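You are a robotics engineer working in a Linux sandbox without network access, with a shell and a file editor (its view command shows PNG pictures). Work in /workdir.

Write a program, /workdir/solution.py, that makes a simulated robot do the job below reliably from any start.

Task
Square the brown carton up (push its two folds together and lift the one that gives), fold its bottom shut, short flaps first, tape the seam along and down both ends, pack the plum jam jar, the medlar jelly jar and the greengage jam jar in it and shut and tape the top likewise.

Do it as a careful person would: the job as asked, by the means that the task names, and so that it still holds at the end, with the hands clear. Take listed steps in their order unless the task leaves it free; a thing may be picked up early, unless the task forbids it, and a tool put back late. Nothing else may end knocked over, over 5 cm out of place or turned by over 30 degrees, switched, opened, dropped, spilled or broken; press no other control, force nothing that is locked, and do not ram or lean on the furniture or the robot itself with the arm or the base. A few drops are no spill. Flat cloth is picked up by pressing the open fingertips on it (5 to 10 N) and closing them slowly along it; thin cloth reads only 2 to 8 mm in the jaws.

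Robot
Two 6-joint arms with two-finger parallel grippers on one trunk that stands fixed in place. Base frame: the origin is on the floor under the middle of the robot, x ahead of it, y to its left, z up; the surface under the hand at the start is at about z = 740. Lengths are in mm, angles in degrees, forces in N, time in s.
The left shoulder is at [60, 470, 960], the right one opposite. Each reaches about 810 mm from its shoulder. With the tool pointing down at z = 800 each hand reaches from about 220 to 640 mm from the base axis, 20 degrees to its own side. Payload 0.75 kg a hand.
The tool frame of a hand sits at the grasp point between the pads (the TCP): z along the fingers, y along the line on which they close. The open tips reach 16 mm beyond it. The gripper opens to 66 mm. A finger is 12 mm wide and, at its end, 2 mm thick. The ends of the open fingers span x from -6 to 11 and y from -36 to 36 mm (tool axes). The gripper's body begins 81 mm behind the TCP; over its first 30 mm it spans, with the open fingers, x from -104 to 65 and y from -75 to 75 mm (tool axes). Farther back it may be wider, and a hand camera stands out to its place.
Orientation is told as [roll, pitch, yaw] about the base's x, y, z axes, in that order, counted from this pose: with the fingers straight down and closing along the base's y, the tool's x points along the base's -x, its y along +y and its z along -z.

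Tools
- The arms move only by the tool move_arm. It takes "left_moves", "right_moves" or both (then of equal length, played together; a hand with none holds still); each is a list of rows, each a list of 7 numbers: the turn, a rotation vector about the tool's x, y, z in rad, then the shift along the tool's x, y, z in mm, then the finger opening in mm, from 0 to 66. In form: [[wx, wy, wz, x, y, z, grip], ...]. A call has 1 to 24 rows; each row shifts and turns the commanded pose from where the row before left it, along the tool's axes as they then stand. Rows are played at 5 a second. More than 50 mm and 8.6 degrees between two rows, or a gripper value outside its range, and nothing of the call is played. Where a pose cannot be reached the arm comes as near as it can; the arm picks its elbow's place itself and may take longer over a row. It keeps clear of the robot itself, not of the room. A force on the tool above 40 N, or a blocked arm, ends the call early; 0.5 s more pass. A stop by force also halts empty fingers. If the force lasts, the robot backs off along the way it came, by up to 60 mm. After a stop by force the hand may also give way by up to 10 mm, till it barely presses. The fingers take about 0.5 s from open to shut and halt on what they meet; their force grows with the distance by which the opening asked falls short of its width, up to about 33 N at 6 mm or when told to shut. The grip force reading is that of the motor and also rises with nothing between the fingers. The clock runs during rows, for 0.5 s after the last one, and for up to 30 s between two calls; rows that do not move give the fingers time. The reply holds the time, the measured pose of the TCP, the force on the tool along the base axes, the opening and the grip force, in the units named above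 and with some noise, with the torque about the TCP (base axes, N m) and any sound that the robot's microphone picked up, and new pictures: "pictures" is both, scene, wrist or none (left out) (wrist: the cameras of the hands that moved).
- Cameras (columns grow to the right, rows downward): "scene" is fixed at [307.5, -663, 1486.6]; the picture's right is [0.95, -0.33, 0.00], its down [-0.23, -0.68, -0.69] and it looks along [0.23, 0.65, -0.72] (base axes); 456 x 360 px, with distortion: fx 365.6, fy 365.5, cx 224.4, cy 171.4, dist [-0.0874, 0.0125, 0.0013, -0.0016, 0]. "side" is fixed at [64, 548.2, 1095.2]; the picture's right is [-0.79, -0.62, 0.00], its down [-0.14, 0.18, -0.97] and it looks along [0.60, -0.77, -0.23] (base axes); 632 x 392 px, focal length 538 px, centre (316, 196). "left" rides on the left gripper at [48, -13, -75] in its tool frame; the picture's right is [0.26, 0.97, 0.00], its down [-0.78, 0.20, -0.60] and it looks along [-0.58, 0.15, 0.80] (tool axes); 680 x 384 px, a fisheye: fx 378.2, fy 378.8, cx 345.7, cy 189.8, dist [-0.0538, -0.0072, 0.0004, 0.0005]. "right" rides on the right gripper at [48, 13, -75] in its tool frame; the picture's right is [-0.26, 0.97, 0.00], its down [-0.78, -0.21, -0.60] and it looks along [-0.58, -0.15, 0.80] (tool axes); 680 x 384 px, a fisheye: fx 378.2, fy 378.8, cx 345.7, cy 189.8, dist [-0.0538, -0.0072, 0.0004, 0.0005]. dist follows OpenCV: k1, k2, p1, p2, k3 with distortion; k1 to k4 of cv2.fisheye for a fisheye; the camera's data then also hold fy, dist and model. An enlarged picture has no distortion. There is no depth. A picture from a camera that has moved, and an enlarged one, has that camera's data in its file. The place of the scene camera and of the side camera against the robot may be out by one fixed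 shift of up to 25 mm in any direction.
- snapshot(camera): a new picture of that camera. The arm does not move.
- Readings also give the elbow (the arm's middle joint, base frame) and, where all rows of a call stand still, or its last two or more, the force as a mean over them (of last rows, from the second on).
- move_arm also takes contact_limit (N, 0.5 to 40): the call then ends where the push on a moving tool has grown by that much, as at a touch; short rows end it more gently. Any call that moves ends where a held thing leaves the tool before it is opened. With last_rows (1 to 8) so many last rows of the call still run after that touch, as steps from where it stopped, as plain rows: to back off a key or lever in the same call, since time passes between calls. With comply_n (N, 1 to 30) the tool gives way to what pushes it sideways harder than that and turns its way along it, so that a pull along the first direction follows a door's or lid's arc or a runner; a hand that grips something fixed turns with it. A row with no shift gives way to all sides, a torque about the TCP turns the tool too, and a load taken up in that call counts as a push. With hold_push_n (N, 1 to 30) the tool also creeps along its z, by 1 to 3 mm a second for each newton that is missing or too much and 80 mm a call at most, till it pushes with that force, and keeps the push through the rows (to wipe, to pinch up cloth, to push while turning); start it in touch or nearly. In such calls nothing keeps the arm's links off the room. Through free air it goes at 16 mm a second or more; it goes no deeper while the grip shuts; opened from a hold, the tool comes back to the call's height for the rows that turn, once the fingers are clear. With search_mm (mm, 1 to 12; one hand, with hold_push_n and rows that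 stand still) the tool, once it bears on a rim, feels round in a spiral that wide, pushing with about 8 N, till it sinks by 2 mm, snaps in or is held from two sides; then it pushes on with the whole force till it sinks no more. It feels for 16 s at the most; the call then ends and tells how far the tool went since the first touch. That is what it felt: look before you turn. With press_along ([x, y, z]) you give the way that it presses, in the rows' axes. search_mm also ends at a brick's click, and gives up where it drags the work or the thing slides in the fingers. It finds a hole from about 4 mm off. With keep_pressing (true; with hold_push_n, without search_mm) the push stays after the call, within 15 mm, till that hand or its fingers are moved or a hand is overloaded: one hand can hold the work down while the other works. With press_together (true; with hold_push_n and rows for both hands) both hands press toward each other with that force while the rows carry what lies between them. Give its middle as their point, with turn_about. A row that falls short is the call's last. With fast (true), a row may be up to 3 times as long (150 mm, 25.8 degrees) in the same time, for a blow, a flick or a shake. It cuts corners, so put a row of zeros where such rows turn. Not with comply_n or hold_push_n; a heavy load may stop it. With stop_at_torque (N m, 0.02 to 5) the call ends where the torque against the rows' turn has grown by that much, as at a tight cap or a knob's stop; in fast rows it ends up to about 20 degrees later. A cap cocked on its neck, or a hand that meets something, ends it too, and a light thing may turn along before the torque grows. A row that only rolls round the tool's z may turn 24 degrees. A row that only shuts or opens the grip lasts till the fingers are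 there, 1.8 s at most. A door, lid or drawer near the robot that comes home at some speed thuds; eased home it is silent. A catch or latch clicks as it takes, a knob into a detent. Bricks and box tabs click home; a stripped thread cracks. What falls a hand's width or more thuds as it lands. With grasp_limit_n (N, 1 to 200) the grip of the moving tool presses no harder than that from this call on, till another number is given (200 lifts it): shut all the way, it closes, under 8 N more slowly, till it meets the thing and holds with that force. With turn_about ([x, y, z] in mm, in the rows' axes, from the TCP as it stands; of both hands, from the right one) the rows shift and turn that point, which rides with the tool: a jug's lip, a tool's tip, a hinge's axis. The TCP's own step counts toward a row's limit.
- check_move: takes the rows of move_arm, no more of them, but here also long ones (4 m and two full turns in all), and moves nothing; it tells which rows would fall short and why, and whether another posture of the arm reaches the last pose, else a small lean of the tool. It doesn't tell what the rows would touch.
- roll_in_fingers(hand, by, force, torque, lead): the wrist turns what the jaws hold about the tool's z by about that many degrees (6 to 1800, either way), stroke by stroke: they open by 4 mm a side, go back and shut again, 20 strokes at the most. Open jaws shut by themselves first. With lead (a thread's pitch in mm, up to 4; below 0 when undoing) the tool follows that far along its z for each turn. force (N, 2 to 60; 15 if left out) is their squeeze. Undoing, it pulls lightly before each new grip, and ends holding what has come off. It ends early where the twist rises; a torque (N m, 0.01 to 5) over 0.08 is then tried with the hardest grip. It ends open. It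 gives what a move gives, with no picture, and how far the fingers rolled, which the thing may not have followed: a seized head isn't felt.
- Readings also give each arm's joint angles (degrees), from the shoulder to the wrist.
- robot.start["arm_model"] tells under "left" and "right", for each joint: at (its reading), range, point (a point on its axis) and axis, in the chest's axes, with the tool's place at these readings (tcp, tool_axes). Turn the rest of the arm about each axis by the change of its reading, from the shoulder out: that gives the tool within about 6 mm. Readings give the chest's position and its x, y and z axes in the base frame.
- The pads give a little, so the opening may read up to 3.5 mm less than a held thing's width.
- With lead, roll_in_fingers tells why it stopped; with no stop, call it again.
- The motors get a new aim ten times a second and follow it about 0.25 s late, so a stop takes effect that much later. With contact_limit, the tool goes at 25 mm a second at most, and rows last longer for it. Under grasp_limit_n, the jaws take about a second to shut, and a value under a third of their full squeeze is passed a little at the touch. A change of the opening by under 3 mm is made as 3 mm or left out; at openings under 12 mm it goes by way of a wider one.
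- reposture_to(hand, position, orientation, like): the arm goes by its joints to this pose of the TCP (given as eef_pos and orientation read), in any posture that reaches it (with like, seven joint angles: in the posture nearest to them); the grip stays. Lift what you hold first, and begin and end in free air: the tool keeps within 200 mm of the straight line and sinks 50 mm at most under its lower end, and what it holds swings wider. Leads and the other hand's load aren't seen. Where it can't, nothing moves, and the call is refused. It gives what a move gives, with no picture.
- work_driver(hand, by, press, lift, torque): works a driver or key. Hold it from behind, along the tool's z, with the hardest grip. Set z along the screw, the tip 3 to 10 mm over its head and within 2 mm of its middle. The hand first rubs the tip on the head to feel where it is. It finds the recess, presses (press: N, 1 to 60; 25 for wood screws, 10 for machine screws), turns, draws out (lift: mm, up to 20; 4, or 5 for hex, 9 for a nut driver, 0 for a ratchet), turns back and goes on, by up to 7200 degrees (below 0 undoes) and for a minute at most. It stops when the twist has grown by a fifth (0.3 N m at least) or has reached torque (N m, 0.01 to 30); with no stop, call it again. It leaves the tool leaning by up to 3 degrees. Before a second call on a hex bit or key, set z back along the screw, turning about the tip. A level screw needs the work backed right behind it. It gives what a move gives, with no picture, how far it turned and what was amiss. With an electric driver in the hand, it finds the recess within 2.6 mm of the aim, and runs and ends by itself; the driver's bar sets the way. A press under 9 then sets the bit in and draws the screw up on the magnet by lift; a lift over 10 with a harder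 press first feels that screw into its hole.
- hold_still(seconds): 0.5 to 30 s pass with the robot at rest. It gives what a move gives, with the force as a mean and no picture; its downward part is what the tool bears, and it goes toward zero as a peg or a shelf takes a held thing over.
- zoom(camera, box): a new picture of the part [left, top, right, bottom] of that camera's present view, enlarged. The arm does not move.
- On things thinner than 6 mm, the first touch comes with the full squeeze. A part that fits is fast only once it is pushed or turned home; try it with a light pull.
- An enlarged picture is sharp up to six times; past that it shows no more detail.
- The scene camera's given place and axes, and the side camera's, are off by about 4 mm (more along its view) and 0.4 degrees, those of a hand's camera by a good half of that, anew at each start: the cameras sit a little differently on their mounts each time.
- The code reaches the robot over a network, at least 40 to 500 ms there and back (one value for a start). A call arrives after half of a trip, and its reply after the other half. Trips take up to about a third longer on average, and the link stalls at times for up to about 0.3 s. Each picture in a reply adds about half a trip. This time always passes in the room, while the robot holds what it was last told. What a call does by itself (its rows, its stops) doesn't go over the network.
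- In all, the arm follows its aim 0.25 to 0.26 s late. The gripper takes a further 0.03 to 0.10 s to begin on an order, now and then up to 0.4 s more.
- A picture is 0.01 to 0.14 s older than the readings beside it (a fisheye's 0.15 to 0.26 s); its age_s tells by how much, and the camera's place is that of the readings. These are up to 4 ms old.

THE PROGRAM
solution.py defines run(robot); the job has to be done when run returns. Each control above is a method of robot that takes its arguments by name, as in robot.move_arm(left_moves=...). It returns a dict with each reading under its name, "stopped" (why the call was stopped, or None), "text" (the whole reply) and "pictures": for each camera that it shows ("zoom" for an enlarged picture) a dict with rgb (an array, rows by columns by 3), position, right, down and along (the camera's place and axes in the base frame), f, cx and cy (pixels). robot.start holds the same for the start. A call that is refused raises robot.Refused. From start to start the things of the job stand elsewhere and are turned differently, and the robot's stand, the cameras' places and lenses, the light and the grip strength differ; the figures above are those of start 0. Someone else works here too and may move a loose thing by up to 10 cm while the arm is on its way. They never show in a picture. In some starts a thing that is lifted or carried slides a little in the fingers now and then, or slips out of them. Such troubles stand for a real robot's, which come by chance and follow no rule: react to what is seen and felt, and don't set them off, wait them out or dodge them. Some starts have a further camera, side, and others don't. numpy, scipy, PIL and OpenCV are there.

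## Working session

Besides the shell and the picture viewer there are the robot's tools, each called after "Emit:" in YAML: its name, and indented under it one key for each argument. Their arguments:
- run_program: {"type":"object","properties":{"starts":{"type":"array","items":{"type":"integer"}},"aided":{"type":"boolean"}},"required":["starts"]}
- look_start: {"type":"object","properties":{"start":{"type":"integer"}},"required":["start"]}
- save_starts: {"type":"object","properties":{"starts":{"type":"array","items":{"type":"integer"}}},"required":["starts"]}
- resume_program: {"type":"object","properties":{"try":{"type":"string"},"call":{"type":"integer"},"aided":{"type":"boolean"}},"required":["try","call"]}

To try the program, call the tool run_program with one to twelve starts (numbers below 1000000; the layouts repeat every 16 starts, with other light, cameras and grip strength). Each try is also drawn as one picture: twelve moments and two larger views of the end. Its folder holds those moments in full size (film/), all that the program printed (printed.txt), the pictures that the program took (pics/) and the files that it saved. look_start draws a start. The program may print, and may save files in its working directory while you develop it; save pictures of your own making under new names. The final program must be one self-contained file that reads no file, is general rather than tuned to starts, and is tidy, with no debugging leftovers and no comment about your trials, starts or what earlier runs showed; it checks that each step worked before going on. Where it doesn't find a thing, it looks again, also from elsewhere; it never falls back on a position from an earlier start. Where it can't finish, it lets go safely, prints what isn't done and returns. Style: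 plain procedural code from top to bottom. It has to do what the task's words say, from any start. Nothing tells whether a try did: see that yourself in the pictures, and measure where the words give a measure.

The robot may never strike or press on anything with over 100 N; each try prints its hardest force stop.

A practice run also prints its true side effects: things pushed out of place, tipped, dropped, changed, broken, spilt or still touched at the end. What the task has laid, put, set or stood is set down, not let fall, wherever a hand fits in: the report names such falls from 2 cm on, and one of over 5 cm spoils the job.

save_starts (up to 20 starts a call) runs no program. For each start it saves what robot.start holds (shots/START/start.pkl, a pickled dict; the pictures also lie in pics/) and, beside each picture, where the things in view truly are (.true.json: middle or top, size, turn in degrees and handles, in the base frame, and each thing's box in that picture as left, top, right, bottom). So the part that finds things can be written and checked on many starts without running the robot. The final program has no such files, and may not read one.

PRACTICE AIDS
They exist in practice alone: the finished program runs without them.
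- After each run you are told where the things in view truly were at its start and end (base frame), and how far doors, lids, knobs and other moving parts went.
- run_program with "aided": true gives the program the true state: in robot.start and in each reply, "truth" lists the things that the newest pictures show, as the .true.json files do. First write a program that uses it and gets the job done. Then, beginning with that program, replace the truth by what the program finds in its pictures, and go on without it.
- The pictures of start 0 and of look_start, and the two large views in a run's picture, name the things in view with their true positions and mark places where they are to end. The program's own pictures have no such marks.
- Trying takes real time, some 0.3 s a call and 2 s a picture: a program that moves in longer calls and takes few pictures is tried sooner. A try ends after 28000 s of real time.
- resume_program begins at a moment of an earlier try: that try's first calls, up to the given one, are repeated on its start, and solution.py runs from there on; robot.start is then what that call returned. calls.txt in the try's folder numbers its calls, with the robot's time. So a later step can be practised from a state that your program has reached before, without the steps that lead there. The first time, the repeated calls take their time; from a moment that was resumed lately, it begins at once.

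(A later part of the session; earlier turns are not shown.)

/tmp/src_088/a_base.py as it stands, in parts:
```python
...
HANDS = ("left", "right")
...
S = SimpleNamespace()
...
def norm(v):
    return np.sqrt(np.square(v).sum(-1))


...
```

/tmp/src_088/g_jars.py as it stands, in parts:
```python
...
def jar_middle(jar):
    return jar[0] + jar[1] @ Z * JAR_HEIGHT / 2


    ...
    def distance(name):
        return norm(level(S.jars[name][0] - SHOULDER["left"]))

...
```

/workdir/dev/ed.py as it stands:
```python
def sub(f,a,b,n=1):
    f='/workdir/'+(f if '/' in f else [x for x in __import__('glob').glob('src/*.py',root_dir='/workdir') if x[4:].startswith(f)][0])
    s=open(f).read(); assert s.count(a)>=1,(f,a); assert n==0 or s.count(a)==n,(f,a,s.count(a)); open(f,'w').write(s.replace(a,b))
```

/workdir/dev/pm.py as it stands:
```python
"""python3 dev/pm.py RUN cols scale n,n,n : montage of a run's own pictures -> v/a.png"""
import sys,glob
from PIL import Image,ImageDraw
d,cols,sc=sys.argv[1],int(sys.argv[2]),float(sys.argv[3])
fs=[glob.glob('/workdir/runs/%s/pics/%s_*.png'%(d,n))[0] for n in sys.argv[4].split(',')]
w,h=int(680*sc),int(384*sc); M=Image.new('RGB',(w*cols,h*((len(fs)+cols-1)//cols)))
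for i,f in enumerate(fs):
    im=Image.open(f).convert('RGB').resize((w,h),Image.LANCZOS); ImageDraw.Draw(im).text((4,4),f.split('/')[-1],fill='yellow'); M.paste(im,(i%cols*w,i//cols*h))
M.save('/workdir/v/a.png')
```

View /workdir/runs/088_start1021/film.png

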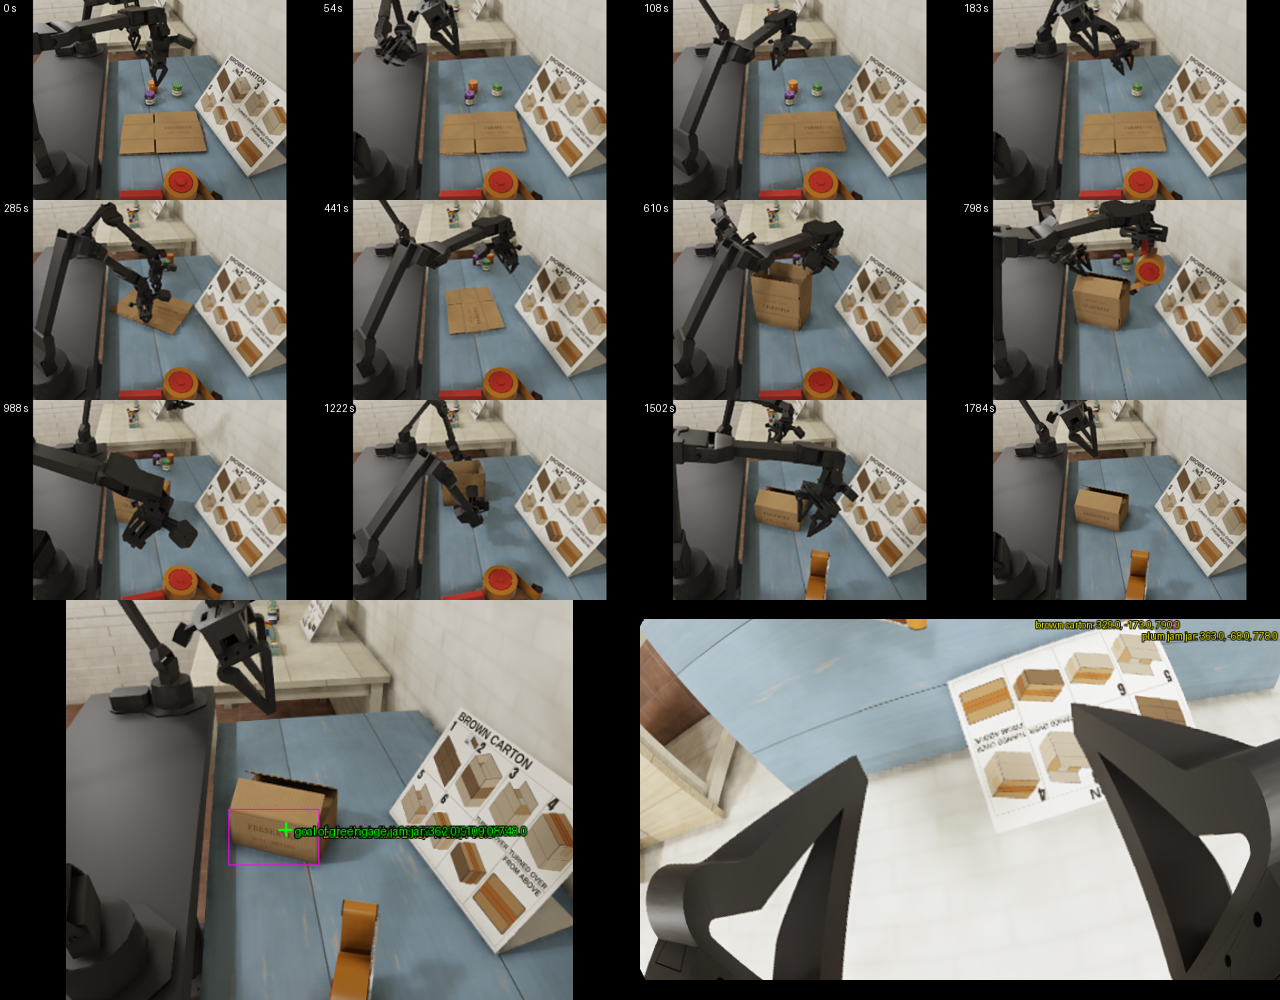

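```bash
cd /workdir; python3 dev/pm.py 088_start1021 3 .75 899,910,930,933,936,939; sed -n 60,92p src/c_vision.py; grep -n "^def gun_marks" -A16 src/c_vision.py; grep -n "^def search" -A32 src/c_vision.py; sed -n '/^8[3-7][0-9] /p' runs/088_start1021/calls.txt | tail -32 | tr '\n' ';' | cut -c1-1200
```

```text
    return carton(vec(x, y, TABLE + CARD + WIDTH / 2 * sin(square)), turn(Z * yaw), square)


def standing(box):
    return abs(box.axes[2, 1]) > .7


def upper_end(box):
    return 1 if box.axes[2, 1] > 0 else -1


# ---------------------------------------------------------------- the other things' models

SPOKES = unit(np.array([(x, y, z) for x in (-1, 0, 1) for y in (-1, 0, 1) for z in (-1, 0, 1) if x or y or z], float))


def drum(middle, radius, half_height):
    """Points that span an upright cylinder."""
    return np.array([middle + heading(a) * radius + Z * z for a in range(0, 360, 12) for z in (half_height, -half_height)])


def bar(middle, half, rounding):
    """Points that span a block with rounded edges."""
    return np.array([middle + (half - rounding) * corner + spoke * rounding for corner in np.sign(SPOKES[SPOKES.all(1)])
                     for spoke in SPOKES if (spoke * corner >= 0).all()])


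# The tape gun's frame has its origin in the roller, x from the handle to the nose and z along the roller, up as it lies.
GUN_HANDLE, GUN_ROLL = bar(vec(-226.5, 31.9, .5), vec(63.7, 10.5, 15.8), 4.2), drum(vec(-104.4, 57.1, 0), 53.8, 24.2)
GUN_PARTS, GUN_MIDDLE = [(GUN_HANDLE, "red"), (GUN_ROLL, "tape")], vec(-138.5, 50.5, 0)
GUN_FROM_ABOVE = {1: GUN_PARTS + [(drum(vec(-104.4, 57.1, 24), 36.6, .5), "red")],
                  -1: [(np.minimum(GUN_HANDLE, vec(-181, 99, 99)), "red"), (GUN_ROLL[GUN_ROLL[:, 1] > 76], "tape")]}

218:def gun_marks(side):
219-    """Upside down (side -1), the gun's plate hides most of its roll."""
220-    hub = vec(34, 7, 0)
221-    marks = [("red", 780, 1, row(vec(-50, -19, 0), vec(-140, -19, 0))), ("orange", 794, 1, ring(hub, 45, 20)[2:9]),
222-             ("red", 780, -1, np.vstack([row(vec(-50, v, 0), vec(-140, v, 0)) for v in (-54, 16)])),
223-             ("red", 794, 1, ring(hub, 29, 20)[4:7]), ("red", 794, side, ring(hub - Y * 8, 17))]
224-    return [(*mark[:3], mark[3] * vec(1, side, 1)) for mark in marks]
225-
226-
227-def jar_marks(name):
228-    return [(JARS[name], TABLE + JAR_HEIGHT, sign, ring(STILL, radius, 14)) for sign, radius in ((1, 9), (1, 19), (-1, 33))] + [
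229-        ("other", TABLE, 1, ring(STILL, 18)), ("brown", TABLE, -1, ring(STILL, 50))]
230-
231-
232-def packed_jar_marks(name):
233-    return [(tone, TABLE + 2 * CARD + JAR_HEIGHT, 1, ring(STILL, radius, 14)) for tone in (JARS[name], "chequered") for radius in (9, 19)]
234-
260:def search(views, marks, middle, reach, yaws=(0,), step=4):
261-    """The place within reach of a point and the yaw at which a thing's marks fit best, and how well, up to 1."""
262-    margin, count = int(max(norm(mark[3]).max() for mark in marks) / step) + 2, int(reach / step)
263-    line = np.arange(-count - margin, count + margin + 1) * step
264-    grid = level(middle) + line[:, None, None] * X + line[:, None] * Y
265-    maps = {(tone, z): shows(views, tone, grid + Z * z).astype(np.float32) for tone, z, _, _ in marks}
266-    best, size = (-1, None, None), 2 * count + 1
267-    for yaw in yaws:
268-        score = 0
269-        for tone, z, sign, points in marks:
270-            cells = np.round(points @ turn(Z * yaw).T / step).astype(int) + margin
271-            score = score + sign * sum(maps[tone, z][i:i + size, j:j + size] for i, j, _ in cells) / len(cells) / len(marks)
272-        i, j = np.unravel_index(cv2.blur(score, (3, 3)).argmax(), score.shape)
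273-        best = max(best, (score[i, j], grid[i + margin, j + margin], yaw), key=lambda b: b[0])
274-    return best[1], best[2], best[0]
275-
276-
277-# ---------------------------------------------------------------- fitting outlines
278-
279-def first_hit(eye, points, blocks, shrink=0.0):
280-    """The share of the way from the eye to each point at which a block is first met."""
281-    first = np.full(points.shape[:-1], np.inf)
282-    for middle, axes, half in blocks:
283-        start, way = (eye - middle) @ axes, (points - eye) @ axes + 1e-9
284-        a, b = (shrink - half - start) / way, (half - shrink - start) / way
285-        enter, leave = np.minimum(a, b).max(-1), np.maximum(a, b).min(-1)
286-        first = np.where((enter < leave) & (enter > 0), np.minimum(first, enter), first)
287-    return first
288-
289-
290-def block_points(blocks, index, local):
291-    middles, axes = (np.array([b[k] for b in blocks])[index] for k in (0, 1))
292-    return middles + np.einsum("nij,nj->ni", axes, local)
848 1420.7 s hold_still;849 1420.9 s snapshot;850 1424.6 s move_arm;851 1425.5 s move_arm;852 1426.6 s move_arm;853 1429.3 s move_arm;854 1430.6 s move_arm;855 1433.2 s move_arm;856 1434.2 s reposture_to;857 1437.1 s move_arm;858 1438.0 s reposture_to;859 1441.9 s move_arm;860 1444.8 s move_arm;861 1448.4 s move_arm;862 1449.5 s hold_still;863 1449.7 s snapshot;864 1451.0 s hold_still;865 1451.2 s snapshot;866 1453.5 s move_arm;867 1454.6 s hold_still;868 1454.8 s snapshot;869 1456.6 s move_arm;870 1457.8 s hold_still;871 1457.9 s snapshot;872 1461.5 s move_arm;873 1462.6 s hold_still;874 1462.8 s snapshot;875 1466.1 s move_arm;876 1467.3 s hold_still;877 1467.5 s snapshot;878 1471.1 s move_arm;879 1472.2 s hold_still;
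```

View /workdir/v/a.png

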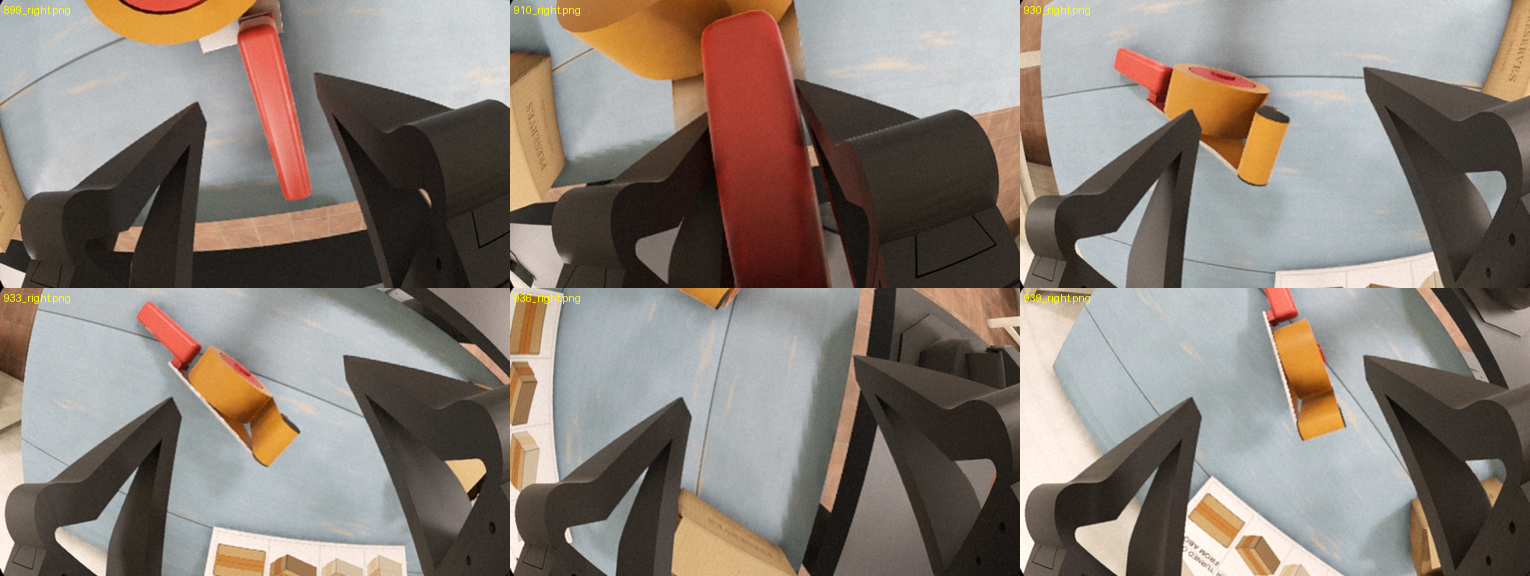

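```bash
cd /workdir; cat src/g_jars.py; ls runs/088_start1020/pics/*.png | xargs -n1 basename | sort -n | tail -40 | tr '\n' ' '
```

```text
# ---------------------------------------------------------------- the jars

PARKING = [vec(x, y, TABLE) for x, y in ((590, 400), (500, 400), (545, 315), (500, 490), (590, 490), (630, 310), (410, 480))]
HANDOVER = [vec(x, y, TABLE) for x, y in ((440, 60), (360, 100), (520, 60), (330, 20), (450, 150), (520, 170))]
SWEEP = ((480, 330, 180), (560, 100, 130), (300, 220, 60), (600, 520, 200), (320, 480, 0), (480, -120, 120))

# A jar's place in the carton (along the seam, to its left), the hand camera's bearing from the seam and the tool's lean.
SLOTS = ((-20, 38, 290, 15), (27, 0, 120, 10), (-20, -38, 70, 20))

# How the tool may lean from the axis of a jar that stands, and of one that has tipped over.
LEANS = {True: (15, 25, 35, 45, 55), False: (55, 45, 65, 80, 95, 110, 125, 135)}


def jar_at(place, yaw=None):
    """The pose of the foot of a jar that stands at a place, or lies there with its lid toward yaw."""
    if yaw is None:
        return level(place) + Z * TABLE, np.eye(3)
    return level(place) + Z * (TABLE + JAR_RADIUS) - heading(yaw) * JAR_HEIGHT / 2, tool_axes(heading(yaw), Z)


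def jar_middle(jar):
    return jar[0] + jar[1] @ Z * JAR_HEIGHT / 2


def upright(jar):
    return bool(jar[1][2, 2] > .5)


def put_jar(name, jar):
    S.jars[name], S.things[name] = jar, [(jar_middle(jar), jar[1], vec(JAR_RADIUS, JAR_RADIUS, JAR_HEIGHT / 2))]


def find_jar(views, name, target, lying):
    """The jar's pose, if the views show it standing or lying as asked near a place."""
    marks, yaws = (lying_jar_marks(name), range(0, 360, 15)) if lying else (jar_marks(name), [0])
    place, yaw, score = search(views, marks, target, min(130 + 40 * len(views), 300), yaws, 3)

    def jar(x):
        return jar_at(place + vec(*x[:2], 0), yaw + x[2] if lying else None)

    x, _, share = fit_outline(views, lambda view, x: (view, solids(jar(x), JAR_PARTS)), vec(8, 8, 12), (16, 10, 6, 4, 2.5, 1.5))
    note(name, jar_middle(jar(x)), lying and yaw + x[2], score, share)  #D
    return jar(x) if score > .5 and share > (.85 if lying else .7) else None


def lid_way(hand, jar):
    """The direction of a lying jar's lid. Of its two ends, only that is chequered."""
    middle, (up, across, axis) = jar_middle(jar), jar[1].T
    near = axis * np.sign(axis @ (SHOULDER[hand] - middle))
    face(hand, middle, azimuth(near), 48, 270)
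    view = look(hand)
    disc = np.vstack([ring(STILL, radius, 2 * radius) for radius in (5, 10, 15)]) @ np.array([up, across, axis])
    light = sample(view.light, project(view, middle + near * JAR_HEIGHT / 2 + disc))
    note("   checks", np.abs(np.diff(light)).mean())  #D
    return near if np.abs(np.diff(light)).mean() > .05 else -near


def locate_jar(hand, name, bearings=(None, 180, 120, 240)):
    """Finds a jar anew, from where the hand stands, from farther off or all over the table. Tells whether it is about where it was."""
    views, before = [], S.jars[name]
    for target, bearing in [(jar_middle(before), bearing) for bearing in bearings] + [(vec(x, y, TABLE), b) for x, y, b in SWEEP]:
        if bearing:
            with suppress(Unreachable):
                face(hand, target, bearing, 68, 380)
        views.append(look(hand))
        jar = find_jar(views, name, target, False) or (len(views) > upright(before) and find_jar(views, name, target, True))
        if jar:
            same = norm(jar_middle(jar) - jar_middle(before)) < 25 and abs(jar[1][:, 2] @ before[1][:, 2]) > .9
            put_jar(name, jar)
            if not upright(jar):
                lid = before[1][:, 2] if same else lid_way(hand, jar)
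                put_jar(name, jar_at(jar_middle(jar), azimuth(jar[1][:, 2] * (jar[1][:, 2] @ lid))))
            return same
    raise Trouble("the %s is not to be seen" % name)


def jar_pose(jar, spin, lean):
    """The pose that holds a jar by its lid, or by its body where the tool leans far from its axis toward the camera."""
    axes = jar[1] @ turn(Z * spin)
    return jar[0] + axes @ (Z * 52 - vec(7, 0, 17) * ramp(lean, 20, 45)), axes @ turn(Y * lean) @ tool_axes(-Z, X)


def over(pose, height, aside=0):
    """A pose raised without moving the fingers sideways, and drawn aside so that the camera sees the place."""
    x, y, z = pose[1].T
    return moved(pose, unit(Z - y * y[2]) * height + (unit(level(x)) - 2 * level(z)) * aside)


def jar_posture(hand, name, jar, lean, height, aside, opening):
    """The spin about a jar's axis at which a hand comes down best on it, and its joint angles at a height over it."""
    poses = {spin: jar_pose(jar, spin, lean) for spin in range(0, 360, 15)}
    spins = [spin for spin, pose in poses.items() if block_gap(carried(hand_balls(hand, 66), pose), FIXED) > 4]
    ways = [[over(poses[spin], *step) for step in ((height, aside), (height,), (-3,))] for spin in spins]
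    number, q = posture(hand, ways, opening, but=[name], least=2, spare=6)
    return spins[number], q


def plan_pick(hand, name, leans):
    jar = S.jars[name]
    return first_that_works(lambda lean: jar_posture(hand, name, jar, lean, 70, 30, 66), leans or LEANS[upright(jar)])


def pick_jar(hand, name, leans=None):
    """Takes a jar and lifts it off the table, at the first of the leans that the arm can. Returns that."""
    for _ in range(3):
        lean, (spin, q) = plan_pick(hand, name, leans)
        travel(hand, q, 66)
        settle(hand)
        stayed = locate_jar(hand, name)
        pose = jar_pose(S.jars[name], spin, lean)
        if stayed and min(joints_for(hand, over(pose, z), flip_of(q))[1] for z in (0, 45)) > 3:
            break
    else:
        raise Trouble("the %s does not stay in reach" % name)
    if norm(S.aim[hand] - q) > 1:
        travel(hand, q, 66)
    go(hand, over(pose, 45), over(pose, 22))
    settle(hand)
    go(hand, pose, speed=8)
    settle(hand)
    if norm(lag(hand)) > 7:
        raise Trouble("the fingers do not go down round the %s" % name)
    take_hold(hand, "jar")
    del S.things[name]
    foot, axes = S.jars[name]
    S.taken, S.weight[hand] = (name, spin, lean), 1.5
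    S.load[hand] = np.array([[*(foot + axes @ Z * z - pose[0]) @ pose[1], 28] for z in (24, 40)])
    go(hand, moved(pose, Z * 25), speed=8)
    return lean


def set_jar_down(hand, jar, spin):
    name, _, lean = S.taken
    pose = jar_pose(jar, spin, lean)
    travel(hand, posture(hand, [[moved(pose, Z * 25), pose]], 48)[1], pace=.6)
    settle(hand)
    go(hand, moved(pose, -Z * 3), speed=4)
    let_go(hand, 66)
    put_jar(name, jar)
    go(hand, over(pose, 50))


def move_jar(hand, name, spots):
    """Takes a jar to a free spot. One that cannot be stood up from its hold is laid there with its lid toward the left arm."""
    rest(OTHER[hand])
    lean = pick_jar(hand, name)
    others = [block for blocks in S.things.values() for block in blocks]
    spots = [foot for foot in spots if block_gap(np.r_[foot + Z * 30, JAR_RADIUS][None], others) > 28]
    places = [jar_at(foot, None if lean < 70 else azimuth(SHOULDER["left"] - foot) + swing) for swing in (0, 60, -60) for foot in spots]
    jar, (spin, _) = first_that_works(lambda jar: jar_posture(hand, name, jar, lean, 25, 0, 48), places)
    set_jar_down(hand, jar, spin)


def park_jars():
    """Stands the jars that are not yet packed aside, where the left hand reaches them."""
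    def distance(name):
        return norm(level(S.jars[name][0] - SHOULDER["left"]))

    def parked(name):
        x, y, _ = S.jars[name][0]
        return upright(S.jars[name]) and y > 295 and x + y > 780 and distance(name) < 610

    loose = [name for name in JARS if name not in S.packed]
    for name in loose * bool(S.tries):
        locate_jar("left", name, (180, 120, 240))
    for _ in range(12):
        astray = sorted((name for name in loose if not parked(name)), key=distance)
        if not astray:
            return rest(*HANDS)
        choices = [(hand, name) for hand in HANDS for name in astray if hand == "right" or distance(name) < 720]
        hand, name = first_that_works(lambda choice: plan_pick(*choice, None), choices)[0]
        move_jar(hand, name, S.parking if hand == "left" else HANDOVER)
        rest("right")
    raise Trouble("the jars do not stay aside")


def pack_jar(name, slot):
    along, left = seam()
    s, w, bearing, lean = slot
    floor = level(S.box.middle) + Z * (TABLE + 2 * CARD)
    pose = jar_pose((floor + along * s + left * w, np.eye(3)), azimuth(along) + bearing, lean)
    inward = (floor - pose[0]) * vec(.3, .3, 0)
    pick_jar("left", name, [lean])
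    back = turn(np.cross(Z, unit(level(SHOULDER["left"] - floor))) * 10)
    way = [(pose[0] + inward + Z * 178, back @ pose[1]), moved(pose, inward + Z * 95), moved(pose, Z * 72), pose]
    travel("left", posture("left", [way], 48, but=["carton"])[1], pace=.6)
    settle("left")
    recheck("right")
    go("left", *way[1:3], speed=10)
    settle("left")
    go("left", moved(pose, Z * 10), speed=6)
    settle("left")
    go("left", moved(pose, -Z * 2), speed=3)
    truth("in", ("scene",), ["left"])  #D
    let_go("left", 58)
    S.packed.append(name)
    go("left", *way[2::-1], speed=12)


def look_for_packed_jars():
    """Lists the jars whose lids show in the carton from above."""
    views = []
    for bearing in (60, 150):
        face("left", S.box.middle, bearing, 85, 330)
        views.append(look("left"))
        found = {name: search(views, packed_jar_marks(name), S.box.middle, 110, step=3) for name in JARS}
        note("inside", found)  #D
        seen = [name for name, (place, _, score) in found.items()
                if score > .55 and (np.abs((place - level(S.box.middle)) @ S.box.axes) < vec(LENGTH / 2, 50, WIDTH / 2)).all()]
        if set(seen) >= set(S.packed):
            break
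    S.packed = seen
    for name in seen:
        S.things.pop(name, None)


def pack_jars():
    stand_at(PACK_PLACE, PACK_BEARING, 1)
    if S.tries:
        look_for_packed_jars()
    park_jars()
    face("right", S.box.middle, -100, 45, 470)
    for name, slot in zip(JARS, SLOTS):
        if name not in S.packed:
            pack_jar(name, slot)
    look_for_packed_jars()
    if len(S.packed) < len(JARS):
        raise Trouble("not all jars are in the carton")
    survey(8, 10)
632_left.png 635_left.png 646_left.png 648_right.png 651_left.png 655_left.png 658_left.png 661_left.png 672_left.png 674_right.png 677_left.png 680_left.png 683_left.png 686_left.png 698_left.png 700_right.png 703_left.png 706_left.png 709_left.png 712_left.png 723_left.png 725_right.png 728_left.png 732_left.png 735_left.png 738_left.png 741_left.png 744_left.png 755_left.png 757_right.png 760_left.png 763_left.png 766_left.png 769_left.png 781_left.png 783_right.png 786_left.png 789_left.png 792_left.png 795_left.png 
```

```bash
cd /workdir; ls runs/088_start1020/pics/*.png | xargs -n1 basename | sort -n | tail -50 | head -12| tr '\n' ' '; echo;  ls runs/088_start1010/pics/*.png | xargs -n1 basename | sort -n | tail -75 | tr '\n' ' '; python3 dev/pm.py 088_start1020 3 .7 632,635,655,658,661,686; cat src/f_flaps.py
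```

```text
553_right.png 581_left.png 583_right.png 595_left.png 614_left.png 616_right.png 620_left.png 623_left.png 626_left.png 629_left.png 632_left.png 635_left.png 
769_right.png 778_left.png 780_right.png 808_left.png 810_right.png 832_left.png 834_right.png 842_left.png 844_right.png 872_left.png 874_right.png 904_left.png 906_right.png 914_left.png 916_right.png 940_left.png 942_right.png 971_left.png 973_right.png 999_left.png 1001_right.png 1030_left.png 1032_right.png 1056_left.png 1058_right.png 1090_left.png 1092_right.png 1100_left.png 1102_right.png 1126_left.png 1128_right.png 1155_left.png 1157_right.png 1163_left.png 1165_right.png 1191_left.png 1193_right.png 1200_left.png 1202_right.png 1229_left.png 1231_right.png 1238_left.png 1240_right.png 1266_left.png 1268_right.png 1295_left.png 1297_right.png 1304_left.png 1306_right.png 1332_left.png 1334_right.png 1341_left.png 1343_right.png 1370_left.png 1372_right.png 1379_left.png 1381_right.png 1407_left.png 1409_right.png 1436_left.png 1438_right.png 1445_left.png 1447_right.png 1473_left.png 1475_right.png 1482_left.png 1484_right.png 1511_left.png 1513_right.png 1539_left.png 1541_right.png 1548_left.png 1550_right.png 1576_left.png 1578_right.png 

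# ---------------------------------------------------------------- folding the flaps

def short_pusher(hand, angle, above=2, height=0):
    """The waypoint at which a fingertip bears on a short flap: the right's on the far one, the left's on the near one.

    The fingers are apart at first, so that the pad grips the card and the walls cannot skew away.
    """
    along, left = seam()
    line = crease(-SIDE[hand] * along)
    out, opening = line[2], np.interp(angle, (63, 84), (30, 0))
    axes = leaning(out, 40, np.cross(out, Z)) if hand == "left" else leaning(turn(Z * -15) @ out, 28, np.cross(Z, out))
    aside, inward = 4 - 40 * out @ left, -axes[:, 1] * np.sign(axes[:, 1] @ out)
    return goal(hand, (on_flap(line, angle, 54 - angle / 14, above) + left * aside + inward * opening / 2 + Z * height, axes), opening)


def holder(tilt, s, height):
    """The right hand's pose in the gap between the short flaps, leaning toward the far one by tilt."""
    along, left = seam()
    axes = turn(left * tilt) @ leaning(-left, 15 - .7 * tilt, left)
    return S.box.middle + along * s - left * 22 + Z * (44.5 + height), axes


def spread_long_flap(side, angle):
    """One hand backs a long wall, while the other one bends its flap outward."""
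    along, left = seam()
    backer, pusher = HANDS if side @ left > 0 else HANDS[::-1]
    wall = S.box.middle + side * (WIDTH / 2 + CARD + 1)
    inside, end = on_flap(crease(side), 0, 50, -25), on_flap(crease(side), angle, 50, -CARD - 2)
    ways, axes = {backer: [wall + side * 30, wall, wall], pusher: [inside + Z * 50, inside, end]}, {}
    for hand, out, leans in ((backer, side, (55, 45)), (pusher, -side, (30, 55, 65))):
        choices = [leaning(out, lean, camera) for lean in leans for camera in (Z, along, -along)]
        number, q = posture(hand, [[(p, choice) for p in ways[hand]] for choice in choices], 0, but=["carton"])
        travel(hand, q, 0)
        axes[hand] = choices[number]
    steps = [{hand: ((ways[hand][k], axes[hand]), None, None) for hand in HANDS} for k in range(3)]
    settle(*HANDS)
    glide(steps[1], speed=10)
    force_through(steps[2], steps[2], steps[2], speed=4)
    truth("spread")  #D
    slacken(*HANDS)
    glide(steps[1], steps[0], speed=10)
    set_flaps(0, side)


def make_way_for_short_flaps():
    """A long flap that leans inward would stop the short ones."""
    left = seam()[1]
    for angle in (-18, -28, -38):
        sides = [side for side in (left, -left) if flap_angle(side) > (1.2 if S.tries else 2.2)]
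        for side in sides:
            spread_long_flap(side, angle)
        if sides:
            survey(8, 12)
            stand_at(work_place(), WORK_BEARING, upper_end(S.box))


def fold_short_flaps():
    """Pushes both short flaps over at once, so that the carton stays where it is, and creases them."""
    def both(*step):
        return short_pusher("left", *step) | short_pusher("right", *step)

    for hand in HANDS:
        way = [short_pusher(hand, *step)[hand][0] for step in ((0, 14, 50), (0,), (105,))]
        travel(hand, posture(hand, [way + [holder(26, 0, -12), holder(0, 0, -12)] * (hand == "right")], 30, but=["carton"])[1], 30)
    recheck(*HANDS)
    glide(both(0, 12, 25))
    settle(*HANDS)
    glide(both(0, 10))
    force_through(*map(both, np.linspace(0, 105, 11)), both(105), speed=6)
    truth("short held")  #D
    slacken("right")
    force_through(*[both(90 + 3 * min(S.tries, 2))] * 2)


def wedge_short_flaps():
    """The right fingertips slide off the far flap's edge and sink. Spread between both edges, the fingers keep both flaps down."""
    along = seam()[0]
    for tilt, s, height, opening in ((26, 32, 4, 0), (26, 17, -7, 0), (26, 3, -12, 0), (26, -5, -12, 28),
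                                     (20, -5, -12, 37), (13, -5, -12, 45), (6, 0, -12, 49), (0, 0, -12, 53)):
        force_through(goal("right", holder(tilt, s, height), opening, along * tilt / 12 * (opening > 0)) | goal("left"), speed=4, spin=3)
    if S.reply["right_ft_force"][2] > 20 + 3 * S.tries:
        raise Trouble("a short flap jams")
    grip("right", min(width("right") + 3, 53))
    slacken("left")
    glide(short_pusher("left", 88, 12), speed=10)
    shift("left", Z * 45 - along * 45, speed=10)
    truth("wedged")  #D
    set_flaps(90, along, -along)


def fold_long_flaps(wedged):
    """The left hand folds the left flap and backs that wall with its other finger, while the right one folds the right flap."""
    along, left = seam()

    def fork(angle, above, axes):
        return on_flap(crease(left), angle, 46, above) + unit(left - Z) * 33, axes

    def pusher(angle, above):
        return on_flap(crease(-left), angle, 54, above), leaning(-left, 42, left)

    choices = [leaning(left, 45, camera) for camera in (along, -along)]
    ways = [[moved(fork(0, 30, axes), Z * 20), fork(0, 0, axes), fork(90, 0, axes)] for axes in choices]
    number, q = posture("left", ways, but=["carton"])
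    travel("left", q, 66)
    follow("left")
    truth("  is", (), ())  #D
    go("left", fork(0, 15, choices[number]))
    settle("left")
    force_through(*[goal("left", fork(min(angle, 90), 1, choices[number])) for angle in range(0, 111, 10)], speed=6)
    truth("left long")  #D
    set_flaps(90, left)
    if wedged:
        slacken("right")
        grip("right", 36)
        shift("right", Z * 97)
    travel("right", posture("right", [[moved(pusher(0, 35), Z * 20), pusher(0, 0), pusher(90, 0)]], 0, but=["carton"])[1], 0)
    follow("right")
    truth("  is", (), ())  #D
    go("right", pusher(0, 15))
    settle("right")
    force_through(*[goal("right", pusher(min(angle, 90), 1.5)) | goal("left") for angle in range(0, 111, 10)], speed=6)
    truth("right long")  #D
    slacken(*HANDS)
    glide({hand: (moved(aimed(hand), Z * 60 + left * SIDE[hand] * 45), None, None) for hand in HANDS})
    set_flaps(50, left, -left)
    set_flaps(88, along, -along)


def flap_shapes():
    """The carton as it may be after folding some of its upper flaps."""
    along, left = seam()
    keys = [upper_flap(side) for side in (along, -along, left, -left)]
    return [carton(S.box.middle, S.box.axes, S.box.square, {**S.box.flaps, **dict(zip(keys, angles))})
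            for angles in ((88, 88, 50, 50), (88, 88, 50, 0), (88, 88, 0, 50), (62, 62, 0, 0), (0, 0, 0, 0))]


def shut_flaps(end):
    stand_at(work_place(), WORK_BEARING, end)
    along, left = seam()
    wedged = max(flap_angle(left), flap_angle(-left)) < 30 or min(flap_angle(along), flap_angle(-along)) < 70
    if wedged:
        make_way_for_short_flaps()
    S.maybe = flap_shapes()
    if wedged:
        fold_short_flaps()
        wedge_short_flaps()
    fold_long_flaps(wedged)
    survey(8, 12)
    if min(flap_angle(left), flap_angle(-left)) < 35 or min(flap_angle(along), flap_angle(-along)) < 70:
        raise Trouble("the flaps are not folded")
```

View /workdir/v/a.png

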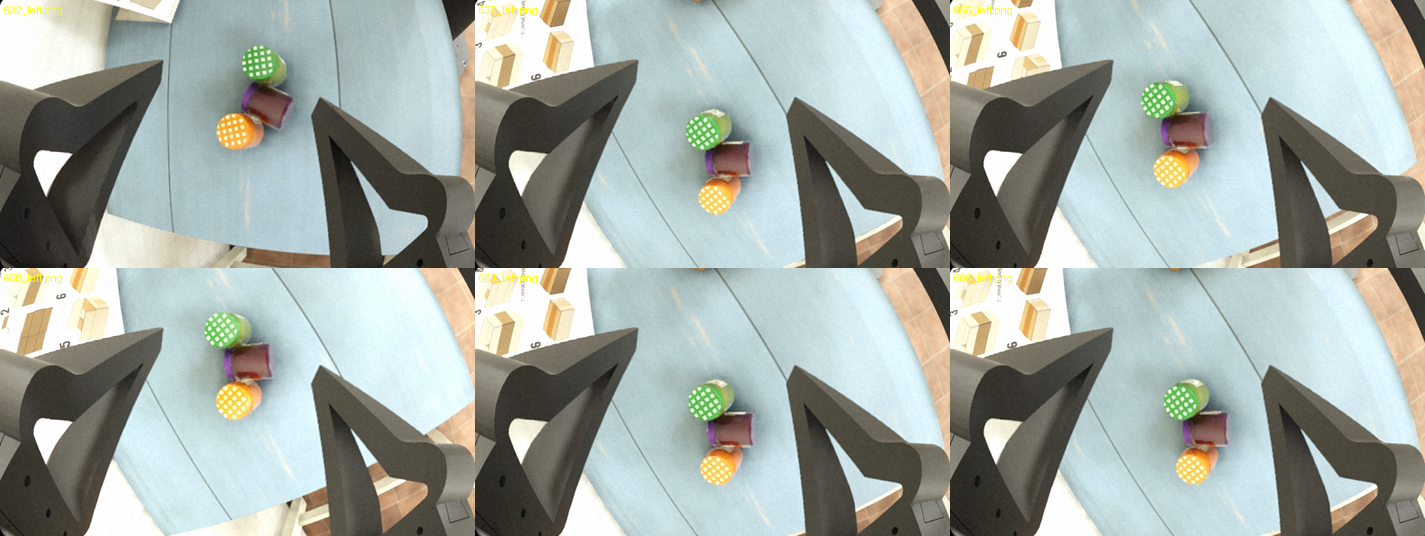

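```bash
cd /workdir; python3 - <<'EOF'
exec(open('/workdir/dev/ed.py').read())
sub('g_','''        choices = [(hand, name) for hand in HANDS for name in astray if hand == "right" or distance(name) < 720]
''','''        in_way = [name for name in loose if min(norm(jar_middle(S.jars[name]) - jar_middle(S.jars[other])) for other in astray) < 80]
        choices = [(hand, name) for names in (astray, in_way) for hand in HANDS for name in names if hand == "right" or distance(name) < 720]
''')
EOF
ls runs/088_start1010/pics/*.png | xargs -n1 basename | sort -n | tail -84 | head -10 | tr '\n' ' '; python3 dev/pm.py 088_start1010 4 .62 778,780,808,810,832,834,842,844,872,874,904,906,940,942,1576,1578
```

```text
671_right.png 680_left.png 691_right.png 708_left.png 723_right.png 737_left.png 752_right.png 763_left.png 767_left.png 769_right.png 
```

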